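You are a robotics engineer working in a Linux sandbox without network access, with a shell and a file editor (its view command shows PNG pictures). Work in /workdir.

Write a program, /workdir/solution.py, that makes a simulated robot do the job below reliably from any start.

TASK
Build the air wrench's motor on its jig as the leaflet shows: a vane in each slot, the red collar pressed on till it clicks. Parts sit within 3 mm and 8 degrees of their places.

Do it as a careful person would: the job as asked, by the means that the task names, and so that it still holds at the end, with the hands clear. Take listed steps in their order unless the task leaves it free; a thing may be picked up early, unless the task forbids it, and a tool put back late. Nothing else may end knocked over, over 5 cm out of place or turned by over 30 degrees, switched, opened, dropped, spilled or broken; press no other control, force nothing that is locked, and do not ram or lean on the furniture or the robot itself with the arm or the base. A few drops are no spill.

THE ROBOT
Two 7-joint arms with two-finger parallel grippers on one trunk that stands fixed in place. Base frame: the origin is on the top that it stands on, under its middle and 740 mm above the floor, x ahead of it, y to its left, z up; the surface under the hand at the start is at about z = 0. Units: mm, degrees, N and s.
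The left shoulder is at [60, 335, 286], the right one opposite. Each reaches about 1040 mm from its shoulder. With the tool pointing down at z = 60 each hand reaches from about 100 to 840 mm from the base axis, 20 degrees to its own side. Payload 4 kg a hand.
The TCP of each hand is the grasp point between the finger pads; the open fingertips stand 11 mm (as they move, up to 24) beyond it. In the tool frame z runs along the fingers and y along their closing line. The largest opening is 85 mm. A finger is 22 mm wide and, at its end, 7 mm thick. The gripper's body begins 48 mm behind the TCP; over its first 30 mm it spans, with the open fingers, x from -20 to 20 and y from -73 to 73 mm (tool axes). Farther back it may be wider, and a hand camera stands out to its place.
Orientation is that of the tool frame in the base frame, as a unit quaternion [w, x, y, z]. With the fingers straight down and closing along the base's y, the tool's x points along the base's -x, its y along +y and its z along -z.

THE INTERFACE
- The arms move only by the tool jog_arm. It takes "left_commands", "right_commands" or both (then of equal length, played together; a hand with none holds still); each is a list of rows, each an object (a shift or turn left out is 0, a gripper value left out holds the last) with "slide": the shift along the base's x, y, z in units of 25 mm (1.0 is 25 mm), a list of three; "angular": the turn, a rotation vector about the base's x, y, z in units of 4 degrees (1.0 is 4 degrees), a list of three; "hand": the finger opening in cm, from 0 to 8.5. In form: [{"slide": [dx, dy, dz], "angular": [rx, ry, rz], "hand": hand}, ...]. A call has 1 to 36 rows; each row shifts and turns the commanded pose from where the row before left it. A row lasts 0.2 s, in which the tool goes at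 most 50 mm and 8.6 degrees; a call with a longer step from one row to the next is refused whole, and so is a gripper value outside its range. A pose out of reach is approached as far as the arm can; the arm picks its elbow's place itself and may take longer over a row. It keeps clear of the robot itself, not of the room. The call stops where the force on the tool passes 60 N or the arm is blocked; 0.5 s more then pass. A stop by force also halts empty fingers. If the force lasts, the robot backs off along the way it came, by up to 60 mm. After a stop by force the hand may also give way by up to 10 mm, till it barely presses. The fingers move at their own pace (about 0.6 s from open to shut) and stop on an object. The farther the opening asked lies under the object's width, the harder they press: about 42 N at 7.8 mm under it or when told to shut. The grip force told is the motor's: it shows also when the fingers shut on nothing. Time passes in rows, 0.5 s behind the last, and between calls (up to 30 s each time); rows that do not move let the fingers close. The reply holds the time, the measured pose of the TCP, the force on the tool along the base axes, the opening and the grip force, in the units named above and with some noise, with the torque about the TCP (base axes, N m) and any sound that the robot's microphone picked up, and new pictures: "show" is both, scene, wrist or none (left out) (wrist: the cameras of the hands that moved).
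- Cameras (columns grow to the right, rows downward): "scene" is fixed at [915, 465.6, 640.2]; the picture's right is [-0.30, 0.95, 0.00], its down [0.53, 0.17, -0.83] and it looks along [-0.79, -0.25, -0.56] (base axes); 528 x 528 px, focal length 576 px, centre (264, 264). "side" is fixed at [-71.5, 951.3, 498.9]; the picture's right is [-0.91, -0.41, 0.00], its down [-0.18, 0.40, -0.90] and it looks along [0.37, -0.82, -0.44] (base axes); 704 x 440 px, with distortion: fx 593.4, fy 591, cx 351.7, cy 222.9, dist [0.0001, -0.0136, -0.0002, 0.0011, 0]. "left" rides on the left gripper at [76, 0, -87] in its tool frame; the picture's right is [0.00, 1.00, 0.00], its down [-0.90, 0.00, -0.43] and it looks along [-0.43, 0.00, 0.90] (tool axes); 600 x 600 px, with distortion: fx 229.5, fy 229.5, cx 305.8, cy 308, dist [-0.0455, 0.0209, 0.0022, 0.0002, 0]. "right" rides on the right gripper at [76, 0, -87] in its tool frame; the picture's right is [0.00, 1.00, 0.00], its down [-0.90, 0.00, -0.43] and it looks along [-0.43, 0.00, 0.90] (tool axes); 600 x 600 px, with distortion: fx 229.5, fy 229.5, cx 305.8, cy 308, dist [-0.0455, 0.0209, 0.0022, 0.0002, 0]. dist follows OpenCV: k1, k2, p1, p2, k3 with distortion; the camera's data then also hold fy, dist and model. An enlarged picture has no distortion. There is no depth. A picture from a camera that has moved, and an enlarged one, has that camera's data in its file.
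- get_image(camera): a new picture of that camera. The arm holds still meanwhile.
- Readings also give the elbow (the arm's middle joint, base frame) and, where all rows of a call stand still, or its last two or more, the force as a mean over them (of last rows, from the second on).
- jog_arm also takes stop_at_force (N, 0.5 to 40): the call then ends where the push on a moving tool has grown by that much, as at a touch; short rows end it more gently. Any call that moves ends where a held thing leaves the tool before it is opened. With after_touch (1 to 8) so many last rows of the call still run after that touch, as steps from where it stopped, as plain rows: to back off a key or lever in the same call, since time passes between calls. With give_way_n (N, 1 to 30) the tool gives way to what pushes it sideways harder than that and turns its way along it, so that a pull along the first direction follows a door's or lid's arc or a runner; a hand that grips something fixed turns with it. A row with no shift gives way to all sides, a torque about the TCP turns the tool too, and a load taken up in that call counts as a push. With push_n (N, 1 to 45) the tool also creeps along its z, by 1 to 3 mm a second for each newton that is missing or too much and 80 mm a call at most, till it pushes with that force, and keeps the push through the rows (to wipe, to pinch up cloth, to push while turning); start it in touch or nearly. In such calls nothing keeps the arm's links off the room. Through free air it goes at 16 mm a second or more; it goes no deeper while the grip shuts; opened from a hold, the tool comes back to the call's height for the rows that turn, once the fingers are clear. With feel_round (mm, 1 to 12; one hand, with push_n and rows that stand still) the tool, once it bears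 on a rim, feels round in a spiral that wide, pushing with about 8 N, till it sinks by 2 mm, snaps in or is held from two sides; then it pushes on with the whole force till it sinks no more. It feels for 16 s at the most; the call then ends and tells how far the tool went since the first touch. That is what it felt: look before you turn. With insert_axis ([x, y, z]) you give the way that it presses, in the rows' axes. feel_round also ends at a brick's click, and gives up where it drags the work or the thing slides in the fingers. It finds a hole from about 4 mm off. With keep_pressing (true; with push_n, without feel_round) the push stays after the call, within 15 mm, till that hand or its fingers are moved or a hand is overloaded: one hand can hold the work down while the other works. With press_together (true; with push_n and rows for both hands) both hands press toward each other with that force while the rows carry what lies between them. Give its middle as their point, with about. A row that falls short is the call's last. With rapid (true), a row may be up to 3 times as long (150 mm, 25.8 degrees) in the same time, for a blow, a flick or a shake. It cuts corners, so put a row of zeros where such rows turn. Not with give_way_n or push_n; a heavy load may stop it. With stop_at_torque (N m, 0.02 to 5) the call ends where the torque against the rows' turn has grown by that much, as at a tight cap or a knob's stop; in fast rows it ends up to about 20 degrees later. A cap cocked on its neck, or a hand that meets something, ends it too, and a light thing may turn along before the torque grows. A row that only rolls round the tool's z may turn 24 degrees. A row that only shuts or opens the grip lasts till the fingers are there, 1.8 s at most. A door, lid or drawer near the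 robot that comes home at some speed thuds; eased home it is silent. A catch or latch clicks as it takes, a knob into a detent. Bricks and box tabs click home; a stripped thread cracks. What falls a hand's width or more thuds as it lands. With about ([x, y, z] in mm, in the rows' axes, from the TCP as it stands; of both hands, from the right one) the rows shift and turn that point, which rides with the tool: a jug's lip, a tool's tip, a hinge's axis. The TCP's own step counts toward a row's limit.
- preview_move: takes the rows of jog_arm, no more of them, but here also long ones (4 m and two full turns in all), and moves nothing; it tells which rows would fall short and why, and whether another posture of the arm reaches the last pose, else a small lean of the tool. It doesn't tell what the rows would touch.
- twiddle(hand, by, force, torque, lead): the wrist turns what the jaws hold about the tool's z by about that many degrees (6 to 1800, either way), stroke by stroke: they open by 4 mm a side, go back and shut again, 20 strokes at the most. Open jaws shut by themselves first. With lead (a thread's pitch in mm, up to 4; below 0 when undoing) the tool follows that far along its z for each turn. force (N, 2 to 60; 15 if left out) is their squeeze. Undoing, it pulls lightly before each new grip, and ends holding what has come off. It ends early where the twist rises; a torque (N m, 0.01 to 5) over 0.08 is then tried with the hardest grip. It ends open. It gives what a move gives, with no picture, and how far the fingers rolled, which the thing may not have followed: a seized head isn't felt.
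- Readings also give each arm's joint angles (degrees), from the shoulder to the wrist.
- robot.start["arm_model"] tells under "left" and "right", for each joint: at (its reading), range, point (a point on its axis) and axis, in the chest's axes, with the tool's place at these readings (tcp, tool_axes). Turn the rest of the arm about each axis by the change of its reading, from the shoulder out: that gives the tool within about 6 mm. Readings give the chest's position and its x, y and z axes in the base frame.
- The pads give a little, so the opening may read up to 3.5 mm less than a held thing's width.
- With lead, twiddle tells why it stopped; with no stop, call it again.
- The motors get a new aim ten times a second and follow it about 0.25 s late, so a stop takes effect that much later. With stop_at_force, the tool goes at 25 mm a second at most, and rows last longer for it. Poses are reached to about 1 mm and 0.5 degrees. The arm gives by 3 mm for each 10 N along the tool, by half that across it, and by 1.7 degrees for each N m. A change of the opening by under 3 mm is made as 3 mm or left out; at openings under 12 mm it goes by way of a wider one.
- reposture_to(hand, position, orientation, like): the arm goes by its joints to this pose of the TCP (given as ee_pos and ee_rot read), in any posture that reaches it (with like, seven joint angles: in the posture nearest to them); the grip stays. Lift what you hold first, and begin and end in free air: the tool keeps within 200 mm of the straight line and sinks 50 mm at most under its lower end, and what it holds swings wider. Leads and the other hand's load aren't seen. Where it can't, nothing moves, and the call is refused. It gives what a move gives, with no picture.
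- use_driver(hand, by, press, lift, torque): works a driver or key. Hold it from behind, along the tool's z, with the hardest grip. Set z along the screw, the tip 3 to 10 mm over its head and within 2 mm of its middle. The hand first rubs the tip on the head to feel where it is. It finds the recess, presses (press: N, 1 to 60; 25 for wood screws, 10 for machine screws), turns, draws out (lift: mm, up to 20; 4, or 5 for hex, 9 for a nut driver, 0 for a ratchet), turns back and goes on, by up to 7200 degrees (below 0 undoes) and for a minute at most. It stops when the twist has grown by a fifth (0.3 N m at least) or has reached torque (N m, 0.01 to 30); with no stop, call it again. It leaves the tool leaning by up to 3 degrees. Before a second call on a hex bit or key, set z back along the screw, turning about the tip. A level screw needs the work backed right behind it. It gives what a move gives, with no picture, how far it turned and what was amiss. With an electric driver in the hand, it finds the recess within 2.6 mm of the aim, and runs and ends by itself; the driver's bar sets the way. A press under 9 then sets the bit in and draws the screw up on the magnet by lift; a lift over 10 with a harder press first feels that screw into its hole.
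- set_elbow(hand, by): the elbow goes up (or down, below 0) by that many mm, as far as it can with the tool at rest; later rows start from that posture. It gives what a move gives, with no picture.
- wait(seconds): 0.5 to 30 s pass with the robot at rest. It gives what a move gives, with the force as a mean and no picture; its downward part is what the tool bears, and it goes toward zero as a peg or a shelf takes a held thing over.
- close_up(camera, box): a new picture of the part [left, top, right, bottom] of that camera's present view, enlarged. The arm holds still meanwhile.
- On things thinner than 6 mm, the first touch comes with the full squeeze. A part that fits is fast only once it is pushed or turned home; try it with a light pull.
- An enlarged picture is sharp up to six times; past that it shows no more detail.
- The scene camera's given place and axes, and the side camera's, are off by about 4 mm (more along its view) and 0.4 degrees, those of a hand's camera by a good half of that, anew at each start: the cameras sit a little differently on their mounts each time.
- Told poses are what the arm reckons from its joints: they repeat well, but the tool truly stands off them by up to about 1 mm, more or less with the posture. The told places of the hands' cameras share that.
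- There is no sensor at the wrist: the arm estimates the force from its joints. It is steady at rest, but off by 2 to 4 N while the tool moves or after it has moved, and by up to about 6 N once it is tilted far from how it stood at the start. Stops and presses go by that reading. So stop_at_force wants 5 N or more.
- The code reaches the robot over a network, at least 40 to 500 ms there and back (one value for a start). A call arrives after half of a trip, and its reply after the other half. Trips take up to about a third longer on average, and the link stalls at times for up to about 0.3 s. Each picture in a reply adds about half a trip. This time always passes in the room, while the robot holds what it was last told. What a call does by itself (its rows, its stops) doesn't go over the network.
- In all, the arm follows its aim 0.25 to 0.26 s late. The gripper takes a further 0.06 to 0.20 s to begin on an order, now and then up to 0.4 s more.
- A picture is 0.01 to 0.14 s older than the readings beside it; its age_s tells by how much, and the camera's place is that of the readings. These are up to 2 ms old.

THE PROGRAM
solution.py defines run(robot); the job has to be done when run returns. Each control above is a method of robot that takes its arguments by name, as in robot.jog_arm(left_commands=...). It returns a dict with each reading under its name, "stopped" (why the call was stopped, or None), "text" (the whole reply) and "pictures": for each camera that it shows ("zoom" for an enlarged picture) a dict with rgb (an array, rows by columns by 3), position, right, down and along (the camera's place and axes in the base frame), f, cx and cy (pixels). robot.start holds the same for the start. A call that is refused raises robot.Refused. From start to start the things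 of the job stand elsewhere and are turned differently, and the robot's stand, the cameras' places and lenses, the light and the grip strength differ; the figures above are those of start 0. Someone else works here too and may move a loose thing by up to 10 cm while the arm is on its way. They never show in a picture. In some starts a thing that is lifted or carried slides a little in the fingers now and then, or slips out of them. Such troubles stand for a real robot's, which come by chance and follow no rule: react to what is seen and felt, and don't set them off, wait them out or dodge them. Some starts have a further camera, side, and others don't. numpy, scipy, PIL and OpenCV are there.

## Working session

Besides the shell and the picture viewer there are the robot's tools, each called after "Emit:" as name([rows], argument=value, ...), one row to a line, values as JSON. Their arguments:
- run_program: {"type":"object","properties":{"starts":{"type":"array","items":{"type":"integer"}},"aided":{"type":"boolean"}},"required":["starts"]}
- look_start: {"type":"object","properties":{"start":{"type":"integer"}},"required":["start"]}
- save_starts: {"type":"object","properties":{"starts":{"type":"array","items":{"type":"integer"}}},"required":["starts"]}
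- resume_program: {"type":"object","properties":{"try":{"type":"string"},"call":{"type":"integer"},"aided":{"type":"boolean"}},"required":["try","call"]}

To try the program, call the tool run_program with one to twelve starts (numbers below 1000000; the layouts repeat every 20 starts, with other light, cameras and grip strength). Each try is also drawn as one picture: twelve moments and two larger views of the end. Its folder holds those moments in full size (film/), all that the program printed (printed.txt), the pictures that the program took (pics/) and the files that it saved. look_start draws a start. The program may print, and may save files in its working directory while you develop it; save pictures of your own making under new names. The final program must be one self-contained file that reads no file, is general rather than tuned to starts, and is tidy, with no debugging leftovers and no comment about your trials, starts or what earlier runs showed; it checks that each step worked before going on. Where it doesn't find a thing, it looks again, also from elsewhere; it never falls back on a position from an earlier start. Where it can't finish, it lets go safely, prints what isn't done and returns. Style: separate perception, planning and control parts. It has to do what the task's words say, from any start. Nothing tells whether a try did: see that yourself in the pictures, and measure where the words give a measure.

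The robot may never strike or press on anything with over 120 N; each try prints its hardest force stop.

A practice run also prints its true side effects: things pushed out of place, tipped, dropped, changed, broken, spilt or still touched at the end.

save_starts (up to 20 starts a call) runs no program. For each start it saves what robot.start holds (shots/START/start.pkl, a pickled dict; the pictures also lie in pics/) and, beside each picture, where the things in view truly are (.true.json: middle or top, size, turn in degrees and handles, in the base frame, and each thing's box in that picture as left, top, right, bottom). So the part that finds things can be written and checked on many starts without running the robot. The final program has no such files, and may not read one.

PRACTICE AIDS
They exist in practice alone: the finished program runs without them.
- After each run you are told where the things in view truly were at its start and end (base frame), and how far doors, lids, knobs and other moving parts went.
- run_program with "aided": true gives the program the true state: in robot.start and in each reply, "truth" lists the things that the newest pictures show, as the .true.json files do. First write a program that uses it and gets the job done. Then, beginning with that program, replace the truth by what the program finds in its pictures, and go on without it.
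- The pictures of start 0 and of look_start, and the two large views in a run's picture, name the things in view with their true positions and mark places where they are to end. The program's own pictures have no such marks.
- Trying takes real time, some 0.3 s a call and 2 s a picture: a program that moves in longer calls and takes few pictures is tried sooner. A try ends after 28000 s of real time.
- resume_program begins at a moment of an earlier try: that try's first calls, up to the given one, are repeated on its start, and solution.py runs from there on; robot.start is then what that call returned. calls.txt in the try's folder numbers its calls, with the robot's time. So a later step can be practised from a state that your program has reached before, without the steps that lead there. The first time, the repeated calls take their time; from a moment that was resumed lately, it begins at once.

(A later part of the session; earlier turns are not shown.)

```bash
cd /workdir && cat src/10_head.py src/11_shapes.py
```

```text
"""Builds the air wrench's motor on its jig, in the order of the leaflet.

The file has four parts: geometry (what the things are like), perception (where they
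are), planning (how to take and carry them) and control (the moves and the job itself).
Units are mm, degrees and N. A pose is a 4 x 4 matrix.
"""
from collections import Counter
from contextlib import contextmanager
from dataclasses import dataclass, replace
from functools import cached_property, lru_cache
from itertools import product

import cv2
import numpy as np
from scipy.optimize import least_squares
from scipy.spatial.transform import Rotation


# ======================================================================================
# Geometry
# ======================================================================================

def shift(x=0.0, y=0.0, z=0.0):
    pose = np.eye(4)
    pose[:3, 3] = x, y, z
    return pose


def screw(motion):
    """The pose for a shift and a rotation vector, six numbers in all."""
    pose = shift(*motion[:3])
    pose[:3, :3] = cv2.Rodrigues(np.radians(np.asarray(motion[3:], float)))[0]
    return pose


def turn(x=0.0, y=0.0, z=0.0):
    return screw([0, 0, 0, x, y, z])


def upright(position, yaw=0.0):
    return shift(*position) @ turn(z=yaw)


def inverse(pose):
    result = np.eye(4)
    result[:3, :3] = pose[:3, :3].T
    result[:3, 3] = -pose[:3, :3].T @ pose[:3, 3]
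    return result


def moved(pose, points):
    return np.asarray(points, float) @ pose[:3, :3].T + pose[:3, 3]


def origin(pose):
    return pose[:3, 3].copy()


def rotation_vector(pose):
    return Rotation.from_matrix(pose[:3, :3]).as_rotvec(degrees=True)


def bearing_of(vector):
    return np.degrees(np.arctan2(vector[1], vector[0]))


def heading(pose):
    """The turn about the vertical, told by the pose's y axis."""
    return bearing_of(pose[:3, 1]) - 90.0


def tilt_of(pose):
    return np.degrees(np.arccos(np.clip(pose[2, 2], -1, 1)))


def direction(angle):
    return np.array([np.cos(np.radians(angle)), np.sin(np.radians(angle)), 0.0])


def wrapped(angle, period=360.0):
    return (angle + period / 2) % period - period / 2


def length(vector):
    return float(np.linalg.norm(vector))


def apart(first, second):
    """The distance between two poses' origins."""
    return length(first[:3, 3] - second[:3, 3])


def angle_between(first, second):
    return length(rotation_vector(first @ inverse(second)))


# A part's origin is the middle of its underside, z is its axis and x points to its dowel
# hole, along a slot (rotor) or along its width (vane). The jig's origin is on the bench.
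JIG_FLOOR = 30.0
JIG_RIM = 33.6
PIN_OFFSET = 23.0       # from the motor's axis to the dowel
BORE_OFFSET = -3.5      # from the motor's axis to that of the cylinder's bore
ROTOR_SHOULDER = 55.7   # the top of the slotted body, above the rotor's lower end
ROTOR_STUB = 12.0
SHAFT_RADIUS = 6.0
VANE_RADIUS = 11.6      # from the motor's axis to a vane's middle
SLOT_ANGLES = (30, -30, 90, -90, 150, -150)
POCKET_FLOOR = 8.0      # where the vanes stand in their rack and the dowel in its stand
RACK_TOP = 20.0
RACK_POCKETS = (-75, -45, -15, 15, 45, 75)
STAND_TOP = 22.0
STAND_POCKET = -35.0


@dataclass(frozen=True)
class Kind:
    name: str
    height: float
    width: float     # between the fingers
    tips: float      # height of the fingertips on the part when it is held
    seat: float      # height of its underside in the built motor
    period: float    # the turn about its axis after which it looks the same; 0 if round
    bulk: tuple      # cylinders that contain it: radius, bottom, top
    colour: str
    chamfer: float = 0.5
    pressed: bool = False      # whether it is a push fit
    reversible: bool = True    # whether it is the same either way up

    @property
    def top(self):
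        """The height of its top in the built motor."""
        return self.seat + self.height

    @property
    def flat(self):
        return self.height < 20

    def middle(self, pose):
        return moved(pose, [0, 0, self.height / 2])

    def turned_over(self, pose):
        return pose @ shift(z=self.height) @ turn(x=180)


DOWEL = Kind("dowel", 92, 5, 72, 14.0, 0, ((2.5, 0, 92),), "steel", 1.0, pressed=True)
BRONZE = Kind("bronze end plate", 15, 58, 5.2, 30.0, 360, ((29, 0, 12), (16, 0, 15)), "orange", reversible=False)
ROTOR = Kind("rotor", 80, 12, 61, 33.0, 60, ((6, 0, 80), (16.5, ROTOR_STUB, ROTOR_SHOULDER)), "steel", 1.0, reversible=False)
CYLINDER = Kind("cylinder", 47, 58, 25, 42.0, 360, ((29, 0, 47),), "dull", reversible=False)
VANE = Kind("vane", 43, 3, 38.5, 45.0, 180, ((4.75, 0, 43),), "orange")
ALLOY = Kind("alloy end plate", 12, 58, 2.8, 89.0, 360, ((29, 0, 12),), "steel", reversible=False)
BEARING = Kind("bearing", 8, 28, 2.8, 93.0, 0, ((14, 0, 8),), "steel", pressed=True)
COLLAR = Kind("collar", 9, 22, 2.8, 101.0, 0, ((11, 0, 9),), "red", pressed=True)


class Shape:
    """Boxes and cylinders, with points on their edges, for telling how near two things come."""

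    def __init__(self, frames, halves, rounds, outlines):
        self.frames, self.halves, self.rounds, self.outlines = frames, halves, rounds, outlines
        self.points = np.vstack(outlines)

    def __add__(self, other):
        return Shape(np.vstack([self.frames, other.frames]), np.vstack([self.halves, other.halves]),
                     np.hstack([self.rounds, other.rounds]), self.outlines + other.outlines)

    def at(self, pose):
        return Shape(pose @ self.frames, self.halves, self.rounds, [moved(pose, each) for each in self.outlines])

    def distances(self, points):
        """From each point to the shape; below 0 inside it."""
        local = abs((points[None] - self.frames[:, None, :3, 3]) @ self.frames[:, :3, :3])
        local[self.rounds, :, :2] = np.linalg.norm(local[self.rounds, :, :2], axis=-1, keepdims=True) * [1, 0]
        excess = local - self.halves[:, None]
        return (np.linalg.norm(np.maximum(excess, 0), axis=-1) + np.minimum(excess.max(axis=-1), 0)).min(axis=0)

    def ranges(self, eye, rays):
        """How far each ray from the eye runs till it meets the shape; infinite if it doesn't."""
        starts = (eye - self.frames[:, None, :3, 3]) @ self.frames[:, :3, :3]
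        ways = rays @ self.frames[:, :3, :3] + 1e-9
        middle, half = -starts / ways, self.halves[:, None] / abs(ways)
        a, b = (ways * ways)[..., :2].sum(-1), (starts * ways)[..., :2].sum(-1)
        square = b * b - a * ((starts * starts)[..., :2].sum(-1) - self.halves[:, :1] ** 2)
        middle[self.rounds, :, :2] = (-b / a)[self.rounds, :, None]
        half[self.rounds, :, :2] = (np.sign(square) * np.sqrt(abs(square)) / a)[self.rounds, :, None]
        near, far = (middle - half).max(-1), (middle + half).min(-1)
        return np.where((0 < near) & (near < far), near, np.inf).min(axis=0)

    @cached_property
    def bottom(self):
        return self.points[:, 2].min()

    @cached_property
    def ball(self):
        middle = self.points.mean(axis=0)
        return middle, np.linalg.norm(self.points - middle, axis=1).max()

    def gaps(self, things, far=20.0):
        """The distance to each of the things, told exactly up to far."""
        gaps = self.distances(np.array([thing.ball[0] for thing in things])) - [thing.ball[1] for thing in things]
        for k in np.flatnonzero(gaps < far):
            gaps[k] = min(self.distances(things[k].points).min(), things[k].distances(self.points).min())
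        return np.minimum(gaps, far)


def box(x, y, z):
    """A box, given by its extent along each axis."""
    spans = np.sort(np.array([x, y, z], float), axis=1)
    edges = []
    for axis in range(3):
        ticks = list(spans)
        ticks[axis] = np.linspace(*spans[axis], int(np.clip(np.ptp(spans[axis]) / 15, 2, 12)))
        edges.append(np.stack(np.meshgrid(*ticks), axis=-1).reshape(-1, 3))
    return Shape(shift(*spans.mean(axis=1))[None], np.ptp(spans, axis=1)[None] / 2, np.array([False]),
                 [np.unique(np.vstack(edges), axis=0)])


def post(radius, bottom, top):
    rims = [radius * direction(angle) + [0, 0, z] for angle in range(0, 360, 15 if radius > 8 else 45)
            for z in (bottom, (bottom + top) / 2, top)]
    return Shape(shift(z=(bottom + top) / 2)[None], np.array([[radius, radius, (top - bottom) / 2]]),
                 np.array([True]), [np.array(rims)])


def joined(shapes):
    return sum(shapes[1:], shapes[0])


FINGER_HALF_WIDTH = 11.0
WRIST_BEHIND = 309.5
CAMERA_BEHIND = 76.0


def tip_reach(opening):
    """How far the fingertips stand beyond the TCP: they swing on links of fixed length."""
    return np.sqrt(57.15 ** 2 - (opening / 2 - 4.9) ** 2) - 32.5


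WRIST_SHAPE = (box((54, 98), (-23, 23), (-112, -65)) + box((-61, 60), (-25, 25), (-122, -84))    # the camera and its bracket
               + post(46, -WRIST_BEHIND - 45, -78))


@lru_cache(maxsize=None)
def gripper_shape(opening):
    """The gripper, in the tool frame."""
    inner, tip, pad = opening / 2, tip_reach(opening), (-FINGER_HALF_WIDTH, FINGER_HALF_WIDTH)
    finger = (box(pad, (inner, inner + 7), (tip - 5, tip)) + box(pad, (inner, inner + 13), (tip - 35, tip - 5))
              + box((-16, 16), (inner, inner + 31), (-48, tip - 35)))
    return finger + finger.at(turn(z=180)) + box((-20, 20), (-73, 73), (-78, -48))


@lru_cache(maxsize=None)
def hand_shape(opening):
    return gripper_shape(opening) + WRIST_SHAPE


@lru_cache(maxsize=None)
def part_shape(kind, padding=0.0):
    if kind is VANE:
        half_x, half_y = kind.bulk[0][0] + padding, kind.width / 2 + padding
        return box((-half_x, half_x), (-half_y, half_y), (0, kind.height + padding))
    return joined([post(radius + padding, bottom, top + padding) for radius, bottom, top in kind.bulk])
```

```bash
cd /workdir && sed -n 1,420p src/42_job.py
```

```text
# ======================================================================================
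# Control: the job
# ======================================================================================

class Job:
    TRIES = 20
    NUDGES = ((0, 0), (0, 0), (0.7, 0), (-0.7, 0), (0, 0.7), (0, -0.7))    # in the tool's x and y, after each miss
    PAST_GATE = 4.5
    LEEWAY = 1.8          # how far from its seat a part may end
    PRESSING_FORCE = 50.0
    SHAFT_GAP = 15.5      # the opening with which the fingers press beside the shaft

    def __init__(self, robot):
        self.crew = Crew(robot)
        self.bench, self.scout = self.crew.bench, Scout(self.crew)
        # What went wrong with the present part: bad tool poses, counts of mishaps, and where it was lost.
        self.shunned, self.misses, self.last_seen = [], Counter(), None

    def do(self):
        self.scout.survey()
        for part in self.bench.parts:
            self.build_in(part)

    def build_in(self, part):
        self.shunned, self.misses = [], Counter()
        for arm in self.crew.arms.values():
            arm.clicked = False
        for _ in range(self.TRIES):
            note("==", part.kind.name, part.angle, checkpoint(self))
            try:
                if part.pose is None:
                    self.find(part)
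                if not part.inserted:
                    self.bring(part)
                if part.inserted:
                    self.secure(self.crew.arms[self.crew.busy], part)
                    part.built = True
                    return
            except Setback as setback:
                print(f"{part.kind.name}: {setback}")
                note("SETBACK", setback)
                self.take_stock(part)
        raise Unfinished(f"the {part.kind.name} won't go in")

    def lose(self, part, where):
        part.pose, part.inserted, self.last_seen = None, False, where
        self.misses["lost"] += 1

    def find(self, part):
        """Looks for a part that is lost. A push fit may turn out to be started in its seat."""
        self.scout.search(origin(self.last_seen), fell=self.misses["slip"] > 0 or self.misses["lost"] > 1)
        if part.kind is CYLINDER and part.fallen and part.pose[:3, 2] @ self.last_seen[:3, 2] < 0:
            part.pose = CYLINDER.turned_over(part.pose)    # its ends look alike from the side
        part.inserted = (part.kind.pressed and not part.fallen and self.bench.off_seat(part, part.pose) < 2.5
                         and part.pose[2, 3] < mouth_of(part.kind) - 2)

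    def take_stock(self, part):
        """After a setback: if the part has left the fingers, makes out where to look for it first."""
        arm = self.crew.holder()
        if arm is None or arm.grips(arm.load_width):
            return
        where, arm.load = arm.pose @ arm.held, None
        self.misses["slip"] += 1
        if self.bench.off_seat(part, where) < 5 and not part.kind.pressed:
            part.pose, part.inserted = where, True
        elif part.fallen or apart(where, part.pose) > 30:
            self.lose(part, where)
        arm.grip(arm.load_width + RELEASE_GAP)

    @contextmanager
    def making_for(self, arm, tool):
        """If the moves in this block don't get through, the tool pose isn't planned for again."""
        try:
            yield
        except Setback:
            if arm.load is None or arm.grips(arm.load_width):
                self.shunned.append((arm.side, tool))
            raise

    def planner(self, part, arm=None):
        reaches = self.crew.reaches if arm is None else {arm.side: arm.reach}
        return Planner(self.bench, part, reaches, self.crew.busy, self.shunned)

    def plan_onward(self, arm, to_motor):
        """The best way on for the part as it sits in the fingers, or None."""
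        return self.planner(arm.load, arm).from_hand(Grasp(arm.pose @ arm.held, arm.held, arm.load_width), to_motor)

    def bring(self, part):
        """Takes the part into the motor or, if it can't go there as it is held, to where it can be taken better."""
        arm = self.crew.holder() or self.take(part)
        ready = part.kind is DOWEL or (not part.fallen and self.misses["gate"] < 3)
        plan = self.plan_onward(arm, to_motor=True) if ready else None
        if plan is None:
            self.put_down(arm)
            self.misses["gate"] = 0
        else:
            self.insert(arm, plan)

    def secure(self, arm, part):
        """Presses the part home if it is a push fit, and makes sure that it sits as it should."""
        there = not part.kind.pressed or self.press_home(arm, part)
        pose = self.scout.check_seat(arm, part, fell=self.misses["slip"] > 0) if there else None
        if pose is None:
            self.lose(part, self.bench.seat(part))
            raise Setback("it isn't in the motor")
        part.pose = pose
        if pose[2, 3] > part.kind.seat + self.LEEWAY or tilt_of(pose) > 3:
            part.inserted, part.pose = False, upright(origin(pose), heading(pose))
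            raise Setback("it stands proud")

    def take(self, part):
        """Picks the part up, if possible so that it can go straight into the motor. Gives the arm that has it."""
        plan = self.planner(part).from_bench()
        if plan is None:
            self.shunned = []
            self.lose(part, part.pose)
            raise Setback("there is no way to take it")
        note("plan", plan.side, round(plan.cost, 1), "lean", round(180 - tilt_of(plan.grasp.tool)), round(180 - tilt_of(plan.place)), "width", plan.grasp.width, plan.opening, "goal", origin(plan.goal), round(tilt_of(plan.goal)))
        arm, grasp = self.crew.use(plan.side), plan.grasp
        with self.making_for(arm, grasp.tool):
            self.crew.travel(arm, hover_over(part.kind, grasp, plan.opening), plan.opening)
            lift = straight(arm.aim, raised(grasp.tool, TRAVEL_HEIGHT + 5), 35)
            if not (self.crew.could_carry(arm, part, plan) if part.fallen else arm.can_follow(lift)):
                raise Setback("the arm couldn't carry it from there")
        if not part.fallen:
            pose = self.scout.confirm(arm, part)
            if pose is None:
                self.lose(part, part.pose)
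                raise Setback("it isn't where it was")
            if angle_between(pose, part.pose) > 12:
                part.pose = pose
                raise Setback("it is turned another way")
            grasp = replace(grasp, pose=pose)
        part.pose = grasp.pose
        with self.making_for(arm, grasp.tool):
            self.close_on(arm, part, grasp, plan.opening)
        arm.load, arm.held, arm.load_width = part, grasp.held.copy(), grasp.width
        arm.held[[0, 2], 3] = (inverse(arm.pose) @ part.pose)[[0, 2], 3]
        note("ref", reference(self, arm))
        arm.rise(arm.shape().at(arm.aim).bottom + 20)
        return arm

    def close_on(self, arm, part, grasp, opening):
        """Comes down around the part and shuts the fingers. For a thin one they first feel for what it lies on."""
        tool, thin = grasp.tool, part.fallen and part.kind in (DOWEL, VANE)
        advance = gripper_shape(opening).at(tool).bottom - gripper_shape(grasp.width).at(tool).bottom    # as they shut
        near, lowest = raised(tool, 3), raised(tool, -(advance + 2.5) * thin)
        arm.glide(raised(hover_over(part.kind, grasp, opening), 6 - HOVER))
        touched = not arm.feel_along(straight(arm.aim, near, 4) + straight(near, lowest, 1))
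        if touched or thin:
            note("touch", touched, "at", arm.pose[2, 3] - tool[2, 3], "advance", advance)
            if arm.pose[2, 3] > tool[2, 3] + 1.5:
                self.lose(part, part.pose)
                raise Setback("the fingers met something on their way down")
            arm.jog([raised(arm.pose, advance + 0.3)])
        arm.grip(0)
        if not arm.grips(grasp.width):
            arm.grip(opening)
            self.lose(part, part.pose)
            raise Setback("the fingers didn't close on it")

    def put_down(self, arm):
        """Puts the part on a free spot of the bench, upright if possible, to be taken anew."""
        part, plan = arm.load, self.plan_onward(arm, to_motor=False)
        if plan is None:
            raise Unfinished(f"there is no place to put the {part.kind.name} down")
        note("put down", origin(plan.goal), round(tilt_of(plan.goal)), "lean", round(180 - tilt_of(plan.place)))
        with self.making_for(arm, plan.place):
            self.crew.travel(arm, raised(plan.place, 14))
        self.lower(arm, raised(plan.goal, -5))
        note("lowered", origin(arm.pose @ arm.held), origin(plan.goal))
        self.let_go(arm, upright(origin(plan.goal), heading(plan.goal)))
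        if tilt_of(plan.goal) > 3:
            self.lose(part, plan.goal)

    def insert(self, arm, plan):
        """Takes the part in the fingers down into the motor and lets it go."""
        part, kind = arm.load, arm.load.kind
        with self.making_for(arm, plan.place):
            self.crew.travel(arm, lookout(self.bench, arm.reach, kind, plan.goal, arm.held))
        self.scout.check_hold(arm)
        plan = self.plan_onward(arm, to_motor=True)
        if plan is None:
            raise Setback("it has slid too far in the fingers")
        goal = plan.goal
        way = gates(self.bench, part, goal, {mark: self.scout.sight(arm, mark) for mark in MARKS[kind]})
        arm.glide(raised(way[0], (arm.aim @ arm.held)[2, 3] - way[0][2, 3]) @ inverse(arm.held), 20)
        for number, gate in enumerate(way):
            self.pass_gate(arm, number, gate, goal[2, 3])
        last = raised(way[-1], goal[2, 3] - way[-1][2, 3])
        if not kind.pressed:
            self.set_down(arm, last, 1.5 if goal[2, 3] < kind.seat + 1 else 0.0)
        note("lowered", origin(arm.pose @ arm.held), origin(last))
        self.let_go(arm, last)
        part.inserted = True

    def lower(self, arm, pose):
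        """Takes the part in the fingers down to this pose, unless it touches; a push fit, as far as a light push takes it."""
        tool, force = pose @ inverse(arm.held), Arm.TOUCH * (1 + arm.load.kind.pressed)
        if arm.aim[2, 3] > tool[2, 3] + 0.3:
            sideways = length((origin(tool) - origin(arm.aim))[:2])
            near = blend(tool, arm.aim, min(1.0, 3.0 / apart(tool, arm.aim)))
            arm.feel_along(straight(arm.aim, near, 1.5 if sideways > 1.5 else 4) + straight(near, tool, 0.8), force)

    def pass_gate(self, arm, name, gate, lowest):
        """Takes the part through one narrow place, and makes sure that it is through."""
        nudge = self.NUDGES[self.misses[name] % len(self.NUDGES)]
        gate = shift(*(nudge[0] * direction(heading(arm.aim) + 180) + nudge[1] * direction(heading(arm.aim) + 90))) @ gate
        above, below = (arm.aim @ arm.held)[2, 3] - gate[2, 3], gate[2, 3] - lowest
        # A push fit gets its whole push before it is judged: drawn back, it might take the rotor along.
        past, enough = (below, 1.0) if arm.load.kind.pressed else (self.PAST_GATE, 1.8)
        # It lines up early, for the dowel is loose in its hole and easiest to set upright from high up.
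        for height in [above - 8] * int(above > 13) + [2] + [-past] * int(past <= below):
            self.lower(arm, raised(gate, height))
        if past <= below and self.highest_edge(arm) > gate[2, 3] - enough:
            self.misses.update([name, "gate"])
            self.draw_out(arm)
            raise Setback("it didn't go in")

    def highest_edge(self, arm):
        """The height of the held part's underside. A wide one swings in the fingers before anything is felt."""
        if arm.load.kind.period != 360 and not arm.load.fallen:
            return (arm.pose @ arm.held)[2, 3]
        pose = self.scout.check_hold(arm)
        return pose[2, 3] + min(PIN_OFFSET, arm.load.kind.width / 2) * np.sin(np.radians(tilt_of(pose)))

    def set_down(self, arm, pose, beyond):
        """Lowers the part to this pose, or up to beyond it till it touches."""
        self.lower(arm, raised(pose, -beyond))
        if self.highest_edge(arm) > pose[2, 3] + 1.5:
            arm.feel_round()
            note("felt", origin(arm.pose @ arm.held), origin(pose))
            if self.highest_edge(arm) > pose[2, 3] + 1.5:
                self.misses["gate"] += 1
                self.draw_out(arm)
                raise Setback("it sticks on its way down")

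    def let_go(self, arm, pose):
        arm.load.pose, arm.load = pose, None
        arm.grip(arm.load_width + RELEASE_GAP)
        arm.rise(TRAVEL_HEIGHT)

    def draw_out(self, arm):
        """Sets the part upright and lifts it clear."""
        pose = arm.aim @ arm.held
        level = upright(origin(pose) + [0, 0, 3], heading(pose))
        arm.follow(straight(arm.aim, level @ inverse(arm.held), 1))
        arm.rise(TRAVEL_HEIGHT - 6)

    def press_home(self, arm, part):
        """Presses a part down to its seat with the fingertips. Tells whether they found it started there."""
        kind = part.kind
        opening = 0.0 if kind is DOWEL else self.SHAFT_GAP
        home = pressing_pose(self.bench, part, opening, arm.reach, arm.aim @ turn(z=70 * self.misses["press"]))
        self.crew.travel(arm, raised(home, TRAVEL_HEIGHT - kind.top), opening)
        if kind is not DOWEL:
            home[:2, 3] = self.scout.sight(arm, "shaft")[:2, 3]
        arm.glide(raised(home, TRAVEL_HEIGHT - 4 - kind.top))
        touched = not arm.feel_along(straight(arm.aim, raised(home, -3), 1.5))
        note("touch", arm.pose[2, 3] - home[2, 3])
        started = touched and kind.seat + arm.pose[2, 3] - home[2, 3] < mouth_of(kind) - 0.7
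        lowest = home[2, 3] - 3
        proud = arm.press(self.PRESSING_FORCE, lowest, lowest if kind is COLLAR else home[2, 3] + 1) - home[2, 3] if started else -3
        note("pressed", proud, arm.clicked)
        arm.rise(TRAVEL_HEIGHT)
        if proud > self.LEEWAY or (kind is COLLAR and started and not arm.clicked):
            self.misses["press"] += 1
            raise Setback("it isn't home yet")
        return proud > -3

    def clear(self):
        """Takes the hands away, after putting down what they still hold."""
        arm = self.crew.holder()
        if arm is not None:
            try:
                self.put_down(arm)
            except (Setback, Unfinished) as reason:
                print(f"Setting it down where it is: {reason}.")
        if arm is not None and arm.load is not None:
            arm.feel_along(straight(arm.aim, raised(arm.aim, -arm.shape().at(arm.aim).bottom), 4))
            self.let_go(arm, arm.pose @ arm.held)
        for arm in self.crew.arms.values():
            if not arm.parked:
                self.crew.park(arm)


def run(robot):
    job = Job(robot)
    for step in (job.do, job.clear):
        try:
            step()
        except (Unfinished, Setback, robot.Refused) as reason:
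            print(f"Stopped: {reason}.")
    left = [part.kind.name for part in job.bench.parts if not part.built]
    print("Not built in: " + ", ".join(left) + "." if left else "The motor is built.")
```

```bash
cd /workdir && cat src/30_room.py && sed -n 1,250p src/31_plans.py
```

```text
# ======================================================================================
# Planning: the room that things take
# ======================================================================================

POLE_SHAPE = post(52, 0, 70) + box((-114, 74), (-32, 32), (0, 110)) + post(34, 0, 900)
ARM_BASE_SHAPE = post(58, 0, 360)
LEAFLET_SHAPE = box((-12, 60), (-LEAFLET_WIDTH / 2 - 12, LEAFLET_WIDTH / 2 + 12), (0, 340)).at(
    turn(y=np.degrees(np.arctan2(LEAFLET_DEPTH, LEAFLET_HEIGHT))))
WALL_SHAPE = box((0, 100), (-900, 900), (0, 415))


def bolt_heads(x, y, top, radius):
    return joined([post(radius, 0, top).at(shift(i * x, j * y)) for i in (-1, 1) for j in (-1, 1)])


BOLT_SHAPES = {"jig": bolt_heads(35, 45, 13.2, 4.8), "rack": bolt_heads(16.3, 94.5, 7, 3.2), "stand": bolt_heads(22.1, 56.1, 8.8, 3.4)}
FIXTURE_SHAPES = {
    "jig": box((-40, 40), (-50, 50), (0, 10)) + post(36.2, 0, JIG_RIM),
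    "rack": box((-22, 22), (-100, 100), (0, 5)) + box((-12, 12), (-90, 90), (0, RACK_TOP)),
    "stand": box((-28, 28), (-62, 62), (0, 6.5)) + box((-18, 18), (-50, 50), (0, STAND_TOP)),
}


@dataclass(eq=False)
class Part:
    kind: Kind
    angle: float = 0.0          # its turn in the built motor
    pose: np.ndarray = None     # None while it isn't known where it is
    inserted: bool = False      # it has been let go into the motor
    built: bool = False         # it has been found to sit right there

    @property
    def fallen(self):
        return tilt_of(self.pose) > 3


class Bench:
    """What is known about the things on the bench."""

    def __init__(self, shoulders):
        self.fixtures = {}
        self.parts = ([Part(kind) for kind in (DOWEL, BRONZE)] + [Part(ROTOR, SLOT_ANGLES[0]), Part(CYLINDER)]
                      + [Part(VANE, angle) for angle in SLOT_ANGLES] + [Part(kind) for kind in (ALLOY, BEARING, COLLAR)])
        self.robot = [POLE_SHAPE] + [ARM_BASE_SHAPE.at(shift(x, y)) for x, y, _ in shoulders]

    @property
    def jig(self):
        return self.fixtures["jig"]

    def part(self, kind):
        return next(part for part in self.parts if part.kind is kind)

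    def seat(self, part):
        """The part's pose in the built motor."""
        out = {DOWEL: PIN_OFFSET, VANE: VANE_RADIUS}.get(part.kind, 0.0)
        return self.jig @ turn(z=part.angle) @ shift(x=out, z=part.kind.seat)

    def off_seat(self, part, pose):
        """How far to the side of the part's seat this pose is."""
        return length((origin(pose) - origin(self.seat(part)))[:2])

    def enter(self, thing, pose):
        """Notes where a thing has been found."""
        if thing not in FIXTURE_SHAPES:
            next(part for part in self.parts if part.kind is thing and part.pose is None).pose = pose
            return
        self.fixtures[thing] = pose
        kind, pockets = {"rack": (VANE, RACK_POCKETS), "stand": (DOWEL, (STAND_POCKET,))}.get(thing, (None, ()))
        poses = sorted((pose @ shift(y=y, z=POCKET_FLOOR) @ turn(z=90) for y in pockets), key=lambda each: apart(each, self.jig))
        for part, pocket in zip([part for part in self.parts if part.kind is kind], poses):
            part.pose = pocket

    def motor(self, without=None):
        """The shapes of the parts that are built in and stick out."""
        return [part_shape(part.kind).at(self.seat(part)) for part in self.parts
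                if part.built and part is not without and part.kind is not VANE]

    def surroundings(self):
        """The shapes of the robot's trunk, the leaflet and the wall behind it."""
        if "leaflet" not in self.fixtures:
            return self.robot
        leaflet = self.fixtures["leaflet"]
        wall = upright(origin(leaflet @ shift(x=LEAFLET_DEPTH)), heading(self.jig))
        return self.robot + [LEAFLET_SHAPE.at(leaflet), WALL_SHAPE.at(wall)]

    def holders(self):
        """The shapes of the jig, the rack and the stand."""
        return [shape.at(self.fixtures[name]) for name, shape in FIXTURE_SHAPES.items() if name in self.fixtures]

    def things(self, without=None):
        """The shapes of all that stands on the bench; those of loose parts with some room to spare."""
        return self.surroundings() + self.holders() + self.motor(without) + [
            part_shape(part.kind, 2.5).at(part.pose) for part in self.parts
            if part is not without and not part.built and part.pose is not None]

    def scenery(self):
        """All the known shapes, each with the colour that it shows; small things come with a seam around them."""
        seen = [(shape.at(self.fixtures[name] @ shift(z=0.5)), "steel") for name, shape in BOLT_SHAPES.items() if name in self.fixtures]
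        seen += [(shape, "dull") for shape in self.holders()]
        seen += [(post(5.5, 0, JIG_RIM + 0.5).at(self.jig @ shift(x=PIN_OFFSET)), "any")]
        seen += [(part_shape(part.kind, 1.5 * (part.kind is VANE)).at(part.pose), part.kind.colour)
                 for part in self.parts if part.pose is not None]
        return seen + [(shape, "any") for shape in self.surroundings()]


# ======================================================================================
# Planning: reach, grasps and routes
# ======================================================================================

TRAVEL_HEIGHT = 128.0    # all that stands on the bench is lower, but for the leaflet
HOVER = 14.0             # from a part's top to the fingertips, for the last look at it
APPROACH_GAPS = (14.0, 6.0)    # how much wider than a part the fingers come down around it
RELEASE_GAP = 9.0


def pointing_down(position, yaw, lean=0.0):
    """A tool pose; the camera is on the side opposite to yaw, and leaning lowers it."""
    return upright(position, yaw) @ turn(y=180 - lean)


def raised(pose, by):
    return shift(z=by) @ pose


def wrist_of(tool):
    return tool[:3, 3] - WRIST_BEHIND * tool[:3, 2]


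class Reach:
    """What one arm can reach with its elbow up."""
    UPPER_ARM, FOREARM = 420.8, 314.4
    NEAREST, FARTHEST = 254.0, 722.0    # from the shoulder to the wrist

    def __init__(self, shoulder):
        self.shoulder = np.asarray(shoulder, float)
        # The arm keeps this far from the trunk's pole and from the other arm's base.
        self.columns = ((np.zeros(2), 105.0), (self.shoulder[:2] * [1, -1], 140.0))

    def azimuth(self, tool):
        return bearing_of(wrist_of(tool) - self.shoulder)

    def roll(self, tool):
        """The tool's turn against the arm; the last joint can't take it through 0."""
        return (heading(tool) - self.azimuth(tool)) % 360

    def _slopes(self, tool):
        """How steeply the upper arm and the forearm rise, in radians."""
        to_wrist = wrist_of(tool) - self.shoulder
        span, upper, fore = length(to_wrist), self.UPPER_ARM, self.FOREARM
        cosines = np.array([upper ** 2 + span ** 2 - fore ** 2, fore ** 2 + span ** 2 - upper ** 2]) / [upper, fore]
        return np.arcsin(to_wrist[2] / span) + np.arccos(np.clip(cosines / (2 * span), -1, 1)) * [1, -1]

    def elbow_height(self, tool):
        return self.shoulder[2] + self.UPPER_ARM * np.sin(self._slopes(tool)[0])

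    def joints(self, tool):
        """About the joint angles of the plain posture for this pose."""
        upper, fore = np.degrees(self._slopes(tool))
        sense = -np.sign(self.shoulder[1])
        return [sense * self.azimuth(tool), 90 - upper, 0, upper - fore, 0, 90 + fore, sense * (self.roll(tool) - 180)]

    def strain(self, tool):
        """How awkward the pose is: 0 at ease, infinite out of reach."""
        to_wrist = wrist_of(tool) - self.shoulder
        span, roll, azimuth = length(to_wrist), abs(self.roll(tool) - 180), bearing_of(to_wrist)
        lean = 180 - tilt_of(tool)
        if not self.NEAREST < span < self.FARTHEST or roll > 158 or abs(azimuth) > 140 or length(to_wrist[:2]) < 150 or lean > 66:
            return np.inf
        spare = np.inf
        for column, room in self.columns:
            offset = column - self.shoulder[:2]
            share = np.clip(offset @ to_wrist[:2] / (to_wrist[:2] @ to_wrist[:2]), 0, 1)
            spare = min(spare, length(offset - share * to_wrist[:2]) - room)
        slope = self._slopes(tool)[1]
        forearm = np.cos(slope) * direction(azimuth) + [0, 0, np.sin(slope)]
        flex = np.degrees(np.arccos(np.clip(forearm @ tool[:3, 2], -1, 1)))
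        if flex > 110 or spare < 0:
            return np.inf
        excess = [(340 - span) / 55, (span - 620) / 70, (roll - 105) / 35, (abs(azimuth) - 85) / 35, (flex - 95) / 12,
                  (25 - spare) / 12, (lean - 35) / 15]
        return float(np.sum(np.maximum(excess, 0) ** 2))


@dataclass
class Grasp:
    pose: np.ndarray    # the part's pose; a reversible part has two
    held: np.ndarray    # its pose in the tool frame
    width: float
    dislike: float = 0.0

    @cached_property
    def tool(self):
        return self.pose @ inverse(self.held)


def upright_grasps(kind, pose):
    for spin in range(0, 360, 180 if kind is VANE else 15):
        # With its hole on the closing line, a part can't swing in the fingers if it misses the dowel.
        swing = 5 * abs(direction(spin)[0]) if kind.period == 360 else 0.0
        for lean in (0, 10, -10, 20, -20, 30, -30):
            # A leaning hand takes a flat part with the low corners of its fingers.
            corner = 6.0 * np.sign(lean) if kind.flat else 0.0
            for offset in {VANE: (8.0, -8.0), BRONZE: (corner,) if lean else (4.0, -4.0)}.get(kind, (corner,)):
                height = kind.tips + FINGER_HALF_WIDTH * abs(np.sin(np.radians(lean)))
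                tool = turn(z=spin) @ pointing_down([offset, 0, height], 0, lean) @ shift(z=-tip_reach(kind.width))
                yield Grasp(pose, inverse(tool), kind.width, swing + 4 * (lean != 0) + abs(lean) / 5 + (lean / 15) ** 2)


def fallen_grasps(kind, pose):
    """The fingers come down on either side of the part's axis. They lean along it, so that they
    can stand it up by leaning the other way. A slim part they may also turn as they shut."""
    slim, level = kind in (DOWEL, VANE), abs(pose[2, 2]) > 0.995
    width = kind.width if kind is VANE and abs(pose[2, 1]) < abs(pose[2, 0]) else 2 * max(kind.bulk)[0]
    ways = (pose, kind.turned_over(pose))[:1 + kind.reversible]
    attitudes = [(0, lean) for lean in (0, 10, -10, 25, -25, 35, -35, 45, -45, 55, -55, -65)]
    attitudes += [(skew, lean) for skew in (22, -22) for lean in (0, 12, -12, -25) if slim]
    for way, share, (skew, lean) in product(ways, (0.8, 0.65, 0.5, 0.92) if slim else (0.5,), attitudes):
        point = moved(way, [0, 0, share * kind.height])
        way = shift(*point) @ turn(z=skew) @ shift(*-point) @ way
        deepest = min(5.0 if slim or kind.flat else 9.0, point[2] - 0.8)
        for spin, sink in product(range(0, 360, 30 if level else 180), {deepest, min(deepest, 1.6), min(deepest, 0.7)}):
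            # The pads' lowest corner goes below the axis.
            corner = pointing_down(point - [0, 0, sink], bearing_of(way[:3, 2]) + spin, lean)
            tool = corner @ shift(x=-FINGER_HALF_WIDTH * np.sign(lean), z=-tip_reach(width))
            yield Grasp(way, inverse(tool) @ way, width, deepest - sink + abs(skew) / 3 + 40 * (share - 0.72) ** 2 + 3 * (share > 0.9))
    if kind in (VANE, CYLINDER) and abs(tilt_of(pose) - 90) < 20:
        # Where there is no room beside the part, its ends will do to move it.
        x, y, z = kind.middle(pose)
        tips = [x, y, max(z - 9, part_shape(kind).at(pose).bottom + 0.8)]
        for spin, aside in product((90, 270), (0, 9, -9, 12, -12)):
            tool = pointing_down(tips, bearing_of(pose[:3, 2]) + spin) @ shift(x=aside, z=-tip_reach(kind.height))
            yield Grasp(pose, inverse(tool) @ pose, kind.height, 3 + (aside / 7) ** 2)


def hover_over(kind, grasp, opening):
    """The tool pose straight above the grasp from which the part is last looked at."""
    top = part_shape(kind).at(grasp.pose).points[:, 2].max()
    return raised(grasp.tool, top + HOVER - hand_shape(opening).at(grasp.tool).bottom)


def crowding(tool, openings, things, least=1.2):
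    """How tight it is for the hand: 0 in the open, infinite with less than the least gap."""
    hands = [hand_shape(opening).at(tool) for opening in openings]
    if min(hand.bottom for hand in hands) < min(least, 0.5) or WRIST_SHAPE.at(tool).bottom < 6:
        return np.inf
    gaps = np.min([hand.gaps(things) for hand in hands], axis=0)
    return np.inf if gaps.min() < least else float(np.sum(4 * np.exp(-gaps[gaps < 20] / 4)))


def effort(reach, tool):
    """The strain of the pose and of the way up from it."""
    return max(reach.strain(tool), reach.strain(raised(tool, 70)))


def seat_goals(bench, part):
    """The poses in which a part may be let go into the motor, with how little they are liked."""
    kind = part.kind
    # The fingers can't follow a vane into its slot or the bearing into its recess; beside the
    # dowel they have to stay higher still. These parts slide down the rest of the way.
    lifts = {VANE: (6.8, 9.5, 13, 18, 25, 28.5, 32), BEARING: (6.4, 8, 10)}.get(kind, (0.0, 2.5))
    return [(lift - lifts[0] if kind is VANE else 5 * (lift - lifts[0]), raised(bench.seat(part) @ turn(z=spin), lift))
            for lift in lifts for spin in np.arange(0, 360, kind.period or 15)]


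def free_spots(bench, part, reaches, count=3):
    """Places on the bench with room around them, with how little they are liked."""
    things, spots, chosen = bench.things(without=part), [], []
    for x in range(-160, 161, 40):
        for y in range(-280, 281, 40):
            spot = bench.jig @ shift(x, y)
            room = post(35, 0, 60).at(spot).gaps(things, far=60).min()
            ease = min(reach.strain(pointing_down([*origin(spot)[:2], 40], reach.azimuth(spot) + 180)) for reach in reaches.values())
            if room > 20 and ease < 1:
                spots.append(((60 - room) / 8 + np.hypot(x, y) / 200 + apart(spot, part.pose) / 200 + 3 * ease, spot))
    for dislike, spot in sorted(spots, key=lambda each: each[0]):
        if len(chosen) < count and all(apart(spot, other) > 70 for _, other in chosen):
            chosen.append((dislike, spot))
    return chosen


def resting_goals(kind, pose, closing, spots):
    """Poses in which a part may be put down to be taken anew, with how little they are liked.

    The part is turned about the closing line of the fingers: best till it is upright, else till a
    flat one will tip over by itself, else till it lies. An upright one is turned as it will be built in.
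    """
    axis, tilt = pose[:3, 2], tilt_of(pose)
    signed = np.degrees(np.arctan2(np.cross([0, 0, 1], axis) @ closing, axis[2]))
    ends = [(0.0, 0.0)] * (kind is not DOWEL)
    if kind.flat:
        ends += [(8 + end / 6, end * sense) for end in (20, 45, 68) if end < max(tilt - 15, 50) for sense in (1, -1)]
    elif tilt > 3:
        ends += [(25.0, 90.0), (25.0, -90.0)]
    elif kind is CYLINDER:
        ends += [(12.0, 15.0), (12.0, -15.0)]
    for dislike, end in ends if abs(axis @ closing) < 0.7 else [(25.0, signed)]:
        turned = turn(*((end - signed) * closing)) @ pose
        turned = upright([0, 0, 0], -heading(turned)) @ shift(*-kind.middle(turned)) @ turned
        turned = raised(turned, -part_shape(kind).at(turned).bottom)
        for spot_dislike, spot in spots:
            for spin in range(-180, 180, 30):
                askew = abs(spin) / 15 if kind.period == 360 and tilt < 3 else 0.0
                yield dislike + spot_dislike + askew, spot @ turn(z=spin) @ turned


@dataclass
class Transfer:
    """One way to take a part and bring it to a goal."""
    cost: float
    side: str
    grasp: Grasp
    opening: float      # of the fingers as they come down
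    goal: np.ndarray    # the part's pose where it is let go

    @property
    def place(self):
        return self.goal @ inverse(self.grasp.held)


class Planner:
    """Finds the best way to take a part and to let it go again."""

    def __init__(self, bench, part, reaches, busy_side, shunned):
        """shunned lists the tool poses that have proved bad, each with its arm's side."""
        self.bench, self.part, self.reaches, self.busy_side, self.shunned = bench, part, reaches, busy_side, shunned
        self.things, self._crowdings = bench.things(without=part), {}

    def _effort(self, side, tool):
        if any(side == other and apart(tool, bad) < 40 and angle_between(tool, bad) < 22 for other, bad in self.shunned):
            return np.inf
        return effort(self.reaches[side], tool)

    def _crowding(self, tool, openings, least):
        key = (np.round(tool, 1) + 0.0).tobytes(), openings, least
        if key not in self._crowdings:
            self._crowdings[key] = crowding(tool, openings, self.things, least)
        return self._crowdings[key]

    def _blindness(self, tool, goal):
        """How badly the camera sees what the part has to meet: best from high up, and a slot from outside."""
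        kind, lowered = self.part.kind, max(0.0, -np.degrees(np.arcsin(tool[2, 0])))
        behind = kind is VANE and tool[:2, 0] @ (origin(goal) - origin(self.bench.jig))[:2] < 0
        return np.inf if lowered > 18 and kind is not DOWEL else lowered / 4 + 3 * behind

    def _starts(self):
        """Transfers without a goal: the ways to take the part, best first."""
        part, starts = self.part, []
        for grasp in (fallen_grasps if part.fallen else upright_grasps)(part.kind, part.pose):
            costs = {side: self._effort(side, grasp.tool) + grasp.dislike + 2.0 * (side != self.busy_side) for side in self.reaches}
            for gap in APPROACH_GAPS if min(costs.values()) < np.inf else ():
                tight = self._crowding(grasp.tool, (grasp.width, grasp.width + gap), 0.3 if part.fallen else 1.2)
                if tight < np.inf:
                    starts += [Transfer(cost + tight + APPROACH_GAPS[0] - gap, side, grasp, grasp.width + gap, None)
```

```bash
cd /workdir && sed -n 250,470p src/31_plans.py
```

```text
                    starts += [Transfer(cost + tight + APPROACH_GAPS[0] - gap, side, grasp, grasp.width + gap, None)
                               for side, cost in costs.items() if cost < np.inf]
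                    break
        return sorted(starts, key=lambda start: start.cost)

    def _best(self, starts, goals_for, in_hand, sighted=False):
        """The best transfer that begins in one of these ways, or None."""
        best, bound = None, np.inf
        for start in starts:
            reach, grasp = self.reaches[start.side], start.grasp
            for dislike, goal in sorted(goals_for(grasp), key=lambda each: each[0]) if start.cost < bound else ():
                if start.cost + dislike >= bound:
                    break
                place = goal @ inverse(grasp.held)
                cost = (start.cost + dislike + self._effort(start.side, place) + (self._blindness(place, goal) if sighted else 0)
                        + abs(reach.roll(place) - reach.roll(grasp.tool)) / (60 if in_hand else 200))
                if cost < bound:
                    cost += self._crowding(place, (grasp.width, grasp.width + RELEASE_GAP), -0.5 if in_hand else 1.2)
                if cost < bound:
                    best, bound = Transfer(cost, start.side, grasp, start.opening, goal), cost
        return best

    def _to_motor(self, starts, in_hand):
        goals = seat_goals(self.bench, self.part)
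        return self._best(starts, lambda grasp: goals, in_hand, sighted=True)

    def _to_bench(self, starts, in_hand):
        spots = free_spots(self.bench, self.part, self.reaches)
        return self._best(starts, lambda grasp: resting_goals(self.part.kind, grasp.pose, grasp.tool[:3, 1], spots), in_hand)

    def from_bench(self):
        """The best way to take the part; if possible it leads straight into the motor."""
        starts = self._starts()
        direct = not self.part.fallen or self.part.kind is DOWEL    # the dowel can't be stood up on the bench
        return (self._to_motor(starts, False) if direct else None) or self._to_bench(starts, False)

    def from_hand(self, grasp, to_motor):
        """The best way on for a part that is in the fingers of the busy arm."""
        starts = [Transfer(0.0, self.busy_side, grasp, grasp.width, None)]
        return self._to_motor(starts, True) if to_motor else self._to_bench(starts, True)


def lookout(bench, arm_reach, kind, goal, held):
    """The tool pose from which the camera sees, past the part in the fingers, what it has to meet."""
    built = max([JIG_RIM] + [part.kind.top for part in bench.parts if part.built])
    tool = raised(goal, built + 9 - goal[2, 3]) @ inverse(held)
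    away = direction(heading(tool))
    for back in np.array([1.0, 0.6, 0.3]) * (62 if kind.width > 40 else 40):
        if arm_reach.strain(shift(*(back * away)) @ tool) < arm_reach.strain(tool) + 3:
            return shift(*(back * away)) @ tool
    return tool


# What each kind of part has to meet on its way in.
MARKS = {DOWEL: ("jig",), BRONZE: ("jig", DOWEL), ROTOR: ("plate",), CYLINDER: ("plate", ROTOR, DOWEL), VANE: (ROTOR,),
         ALLOY: ("shaft", DOWEL), BEARING: ("shaft",), COLLAR: ("shaft",)}


def gates(bench, part, goal, marks):
    """The narrow places on the way in, each as the pose in which the part's underside passes it.

    marks holds the poses of what the part has to meet, as they were just measured.
    """
    def at(pose, z, yaw=heading(goal)):
        return upright([*origin(pose)[:2], z], yaw)

    def over_dowel(yaw):
        return at(marks[DOWEL], DOWEL.top, yaw) @ shift(x=-PIN_OFFSET)

    kind = part.kind
    shoulder = ROTOR.seat + ROTOR_SHOULDER
    if kind is DOWEL:
        return [at(marks["jig"] @ shift(x=PIN_OFFSET), JIG_FLOOR)]
    if kind is BRONZE:
        return [over_dowel(heading(goal)), at(marks["jig"], JIG_RIM)]
    if kind is ROTOR:
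        return [at(marks["plate"], BRONZE.top)]
    if kind is CYLINDER:
        # The bore is off centre: on the dowel's side it only just clears the rotor.
        return [over_dowel(heading(goal)), at(marks[ROTOR], shoulder) @ shift(x=0.7), at(marks["plate"], BRONZE.top)]
    if kind is VANE:
        wanted = heading(bench.jig) + part.angle
        slot = wrapped(heading(marks[ROTOR]) - wanted, ROTOR.period)
        room = 0.0 if abs(part.angle) < 60 else 0.3
        # Once it is in, the vane takes the rotor round to where the leaflet has it.
        return [at(at(marks[ROTOR], 0, wanted + off) @ shift(x=VANE_RADIUS + room), z, heading(goal) + off)
                for off, z in ((slot, shoulder), (0.0, shoulder - 14))]
    if kind is ALLOY:
        # Once it is on, the plate sets the dowel upright.
        yaw = bearing_of(origin(marks[DOWEL]) - origin(marks["shaft"]))
        between = blend(at(marks["shaft"], DOWEL.top, yaw), over_dowel(yaw), 0.5)
        return [at(blend(at(marks["shaft"], 0, yaw), between, 0.5), ROTOR.top, yaw), between, at(marks["shaft"], ALLOY.seat + 2)]
    return [at(marks["shaft"], ROTOR.top)]


def mouth_of(kind):
    """The height at which a push fit's underside meets its hole or its shaft."""
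    return JIG_FLOOR if kind is DOWEL else ROTOR.top


def pressing_pose(bench, part, opening, reach, present):
    """The tool pose whose fingertips rest on the part's top once it is home, turned little from the present one."""
    top, dowel = origin(bench.seat(part) @ shift(z=part.kind.height)), part_shape(DOWEL).at(bench.seat(bench.part(DOWEL)))

    def cost(tool):
        tight = 0.0 if part.kind is DOWEL else crowding(tool, (opening,), [dowel])
        return effort(reach, tool) + tight + abs(reach.roll(tool) - reach.roll(present)) / 100

    return min((pointing_down(top + [0, 0, tip_reach(opening)], heading(present) + spin) for spin in range(0, 360, 15)), key=cost)


def viewpoints(target, height, reaches, things, yaws=range(0, 360, 30)):
    """Tool poses at this height whose camera looks steeply down at the target, as (cost, side, pose), best first."""
    found = []
    for yaw in yaws:
        for ahead in (30, 30 + 0.3 * height, 30 - 0.3 * height):
            tool = pointing_down([*target[:2], height], yaw) @ shift(x=-ahead)
            if hand_shape(85).at(tool).gaps(things, far=40).min() > 30:
                found += [(reach.strain(tool) + abs(ahead - 30) / 40 + abs(reach.roll(tool) - 180) / 500, side, tool)
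                          for side, reach in reaches.items()]
    return sorted((each for each in found if each[0] < np.inf), key=lambda each: each[0])


def vantage(target, azimuth, reach, things, roll):
    """A tool pose whose camera looks down at the target at a slant, from this side. None if there is none.

    Of the possible ones it is the nearest to the given roll.
    """
    eye = (target + 125 * direction(azimuth))[:2]
    tools = [pointing_down([*eye, 150], azimuth + yaw) @ shift(x=-CAMERA_BEHIND) for yaw in range(60, 301, 30)]
    costs = [reach.strain(tool) + abs(reach.roll(tool) - roll) / 60 for tool in tools]
    return next((tools[k] for k in np.argsort(costs) if costs[k] < np.inf and hand_shape(85).at(tools[k]).gaps(things).min() > 12), None)


def blend(start, goal, share, sweep=0.0):
    """The pose a share of the way to the goal; sweep is the turn about the vertical on that way."""
    rest = rotation_vector(turn(z=-sweep) @ goal @ inverse(start))
    pose = turn(z=share * sweep) @ turn(*(share * rest)) @ start
    pose[:3, 3] = origin(start) + share * (origin(goal) - origin(start))
    return pose


def straight(start, goal, step, sweep=0.0):
    """Poses on the straight way to the goal, at most step apart."""
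    count = int(np.ceil(max(apart(start, goal) / step, max(abs(sweep), angle_between(start, goal)) / 8.0, 1) - 1e-6))
    return [blend(start, goal, (k + 1) / count, sweep) for k in range(count)]


def route(reach, start, roll, goal, body, things, loaded):
    """A free way for the tool as two lists of poses: up and across, then down. None if there is none.

    roll is the tool's present turn against the arm, and body the shape of the hand with its load.
    """
    step = 20.0 if loaded else 35.0

    def level(tool, height):
        return raised(tool, max(0.0, height - body.at(tool).bottom))

    def roomier(tool):
        """The pose a little to the side that is farthest from all things."""
        aside = [tool] + [shift(*(60 * direction(angle))) @ tool for angle in range(0, 360, 45)]
        return max(aside, key=lambda each: body.at(each).gaps(things, far=60).min() - min(reach.strain(each), 99))

    def across(first, second, bow):
        """The wrist swings round the shoulder, the more so the greater the bow."""
        swing = reach.azimuth(second) - reach.azimuth(first)
        radii = [length((wrist_of(tool) - reach.shoulder)[:2]) for tool in (first, second)]
        count = int(max(apart(first, second), np.radians(abs(swing)) * max(radii)) / step) + 1
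        sweep = swing + reach.roll(second) - roll - wrapped(reach.roll(first) - reach.roll(start))
        count = max(count, len(straight(first, second, step, sweep)))
        poses = []
        for share in np.arange(1, count + 1) / count:
            tool = blend(first, second, share, sweep)
            to_wrist = wrist_of(tool) - reach.shoulder
            bowed = (1 - bow) * length(to_wrist[:2]) + bow * np.interp(share, (0, 1), radii)
            needed = np.sqrt(max((reach.NEAREST + 8) ** 2 - to_wrist[2] ** 2, 150.0 ** 2))
            out = max(bowed, min(needed, *radii)) * direction(reach.azimuth(first) + share * swing)
            poses.append(shift(*(out - to_wrist)[:2]) @ tool)
        return poses

    def ways(up, over):
        bows = (1.0, 0.5, 0.0, -0.7)
        yield from ([up] + across(up, over, bow) for bow in bows)
        first, second = roomier(up), roomier(over)
        yield from ([up] + straight(up, first, step) + across(first, second, bow) + straight(second, over, step) for bow in bows)

    def gap(tool):
        return body.at(tool).gaps(things).min()

    def lowest(tool):
        """How low the tool can go from here and still pass well above what is below."""
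        while body.at(tool).bottom > 33 and reach.strain(raised(tool, -8)) < np.inf and gap(raised(tool, -8)) > 13:
            tool = raised(tool, -8)
        return tool[2, 3]

    def low(poses):
        """The same way, taken low so that a load can't fall far."""
        heights = [lowest(tool) for tool in poses]
        heights[0], heights[-1] = max(heights[0], start[2, 3]), max(heights[-1], goal[2, 3])
        return [raised(tool, max(heights[max(k - 1, 0):k + 2]) - tool[2, 3]) for k, tool in enumerate(poses)]

    for height in TRAVEL_HEIGHT + np.array([0, 60, 130, 310]):
        up, over = level(start, height), level(goal, height)
        least = max(0.0, min(12.0, gap(up) - 0.5, gap(over) - 0.5))
        for poses in ways(up, over):
            if all(gap(tool) >= least for tool in poses):
                poses = low(poses) if loaded else poses
                rise = straight(start, poses[0], step) + poses[:1] if apart(start, poses[0]) > 1 else []
                return rise + poses[1:], straight(poses[-1], goal, step) if apart(poses[-1], goal) > 1 else []
    return None
```

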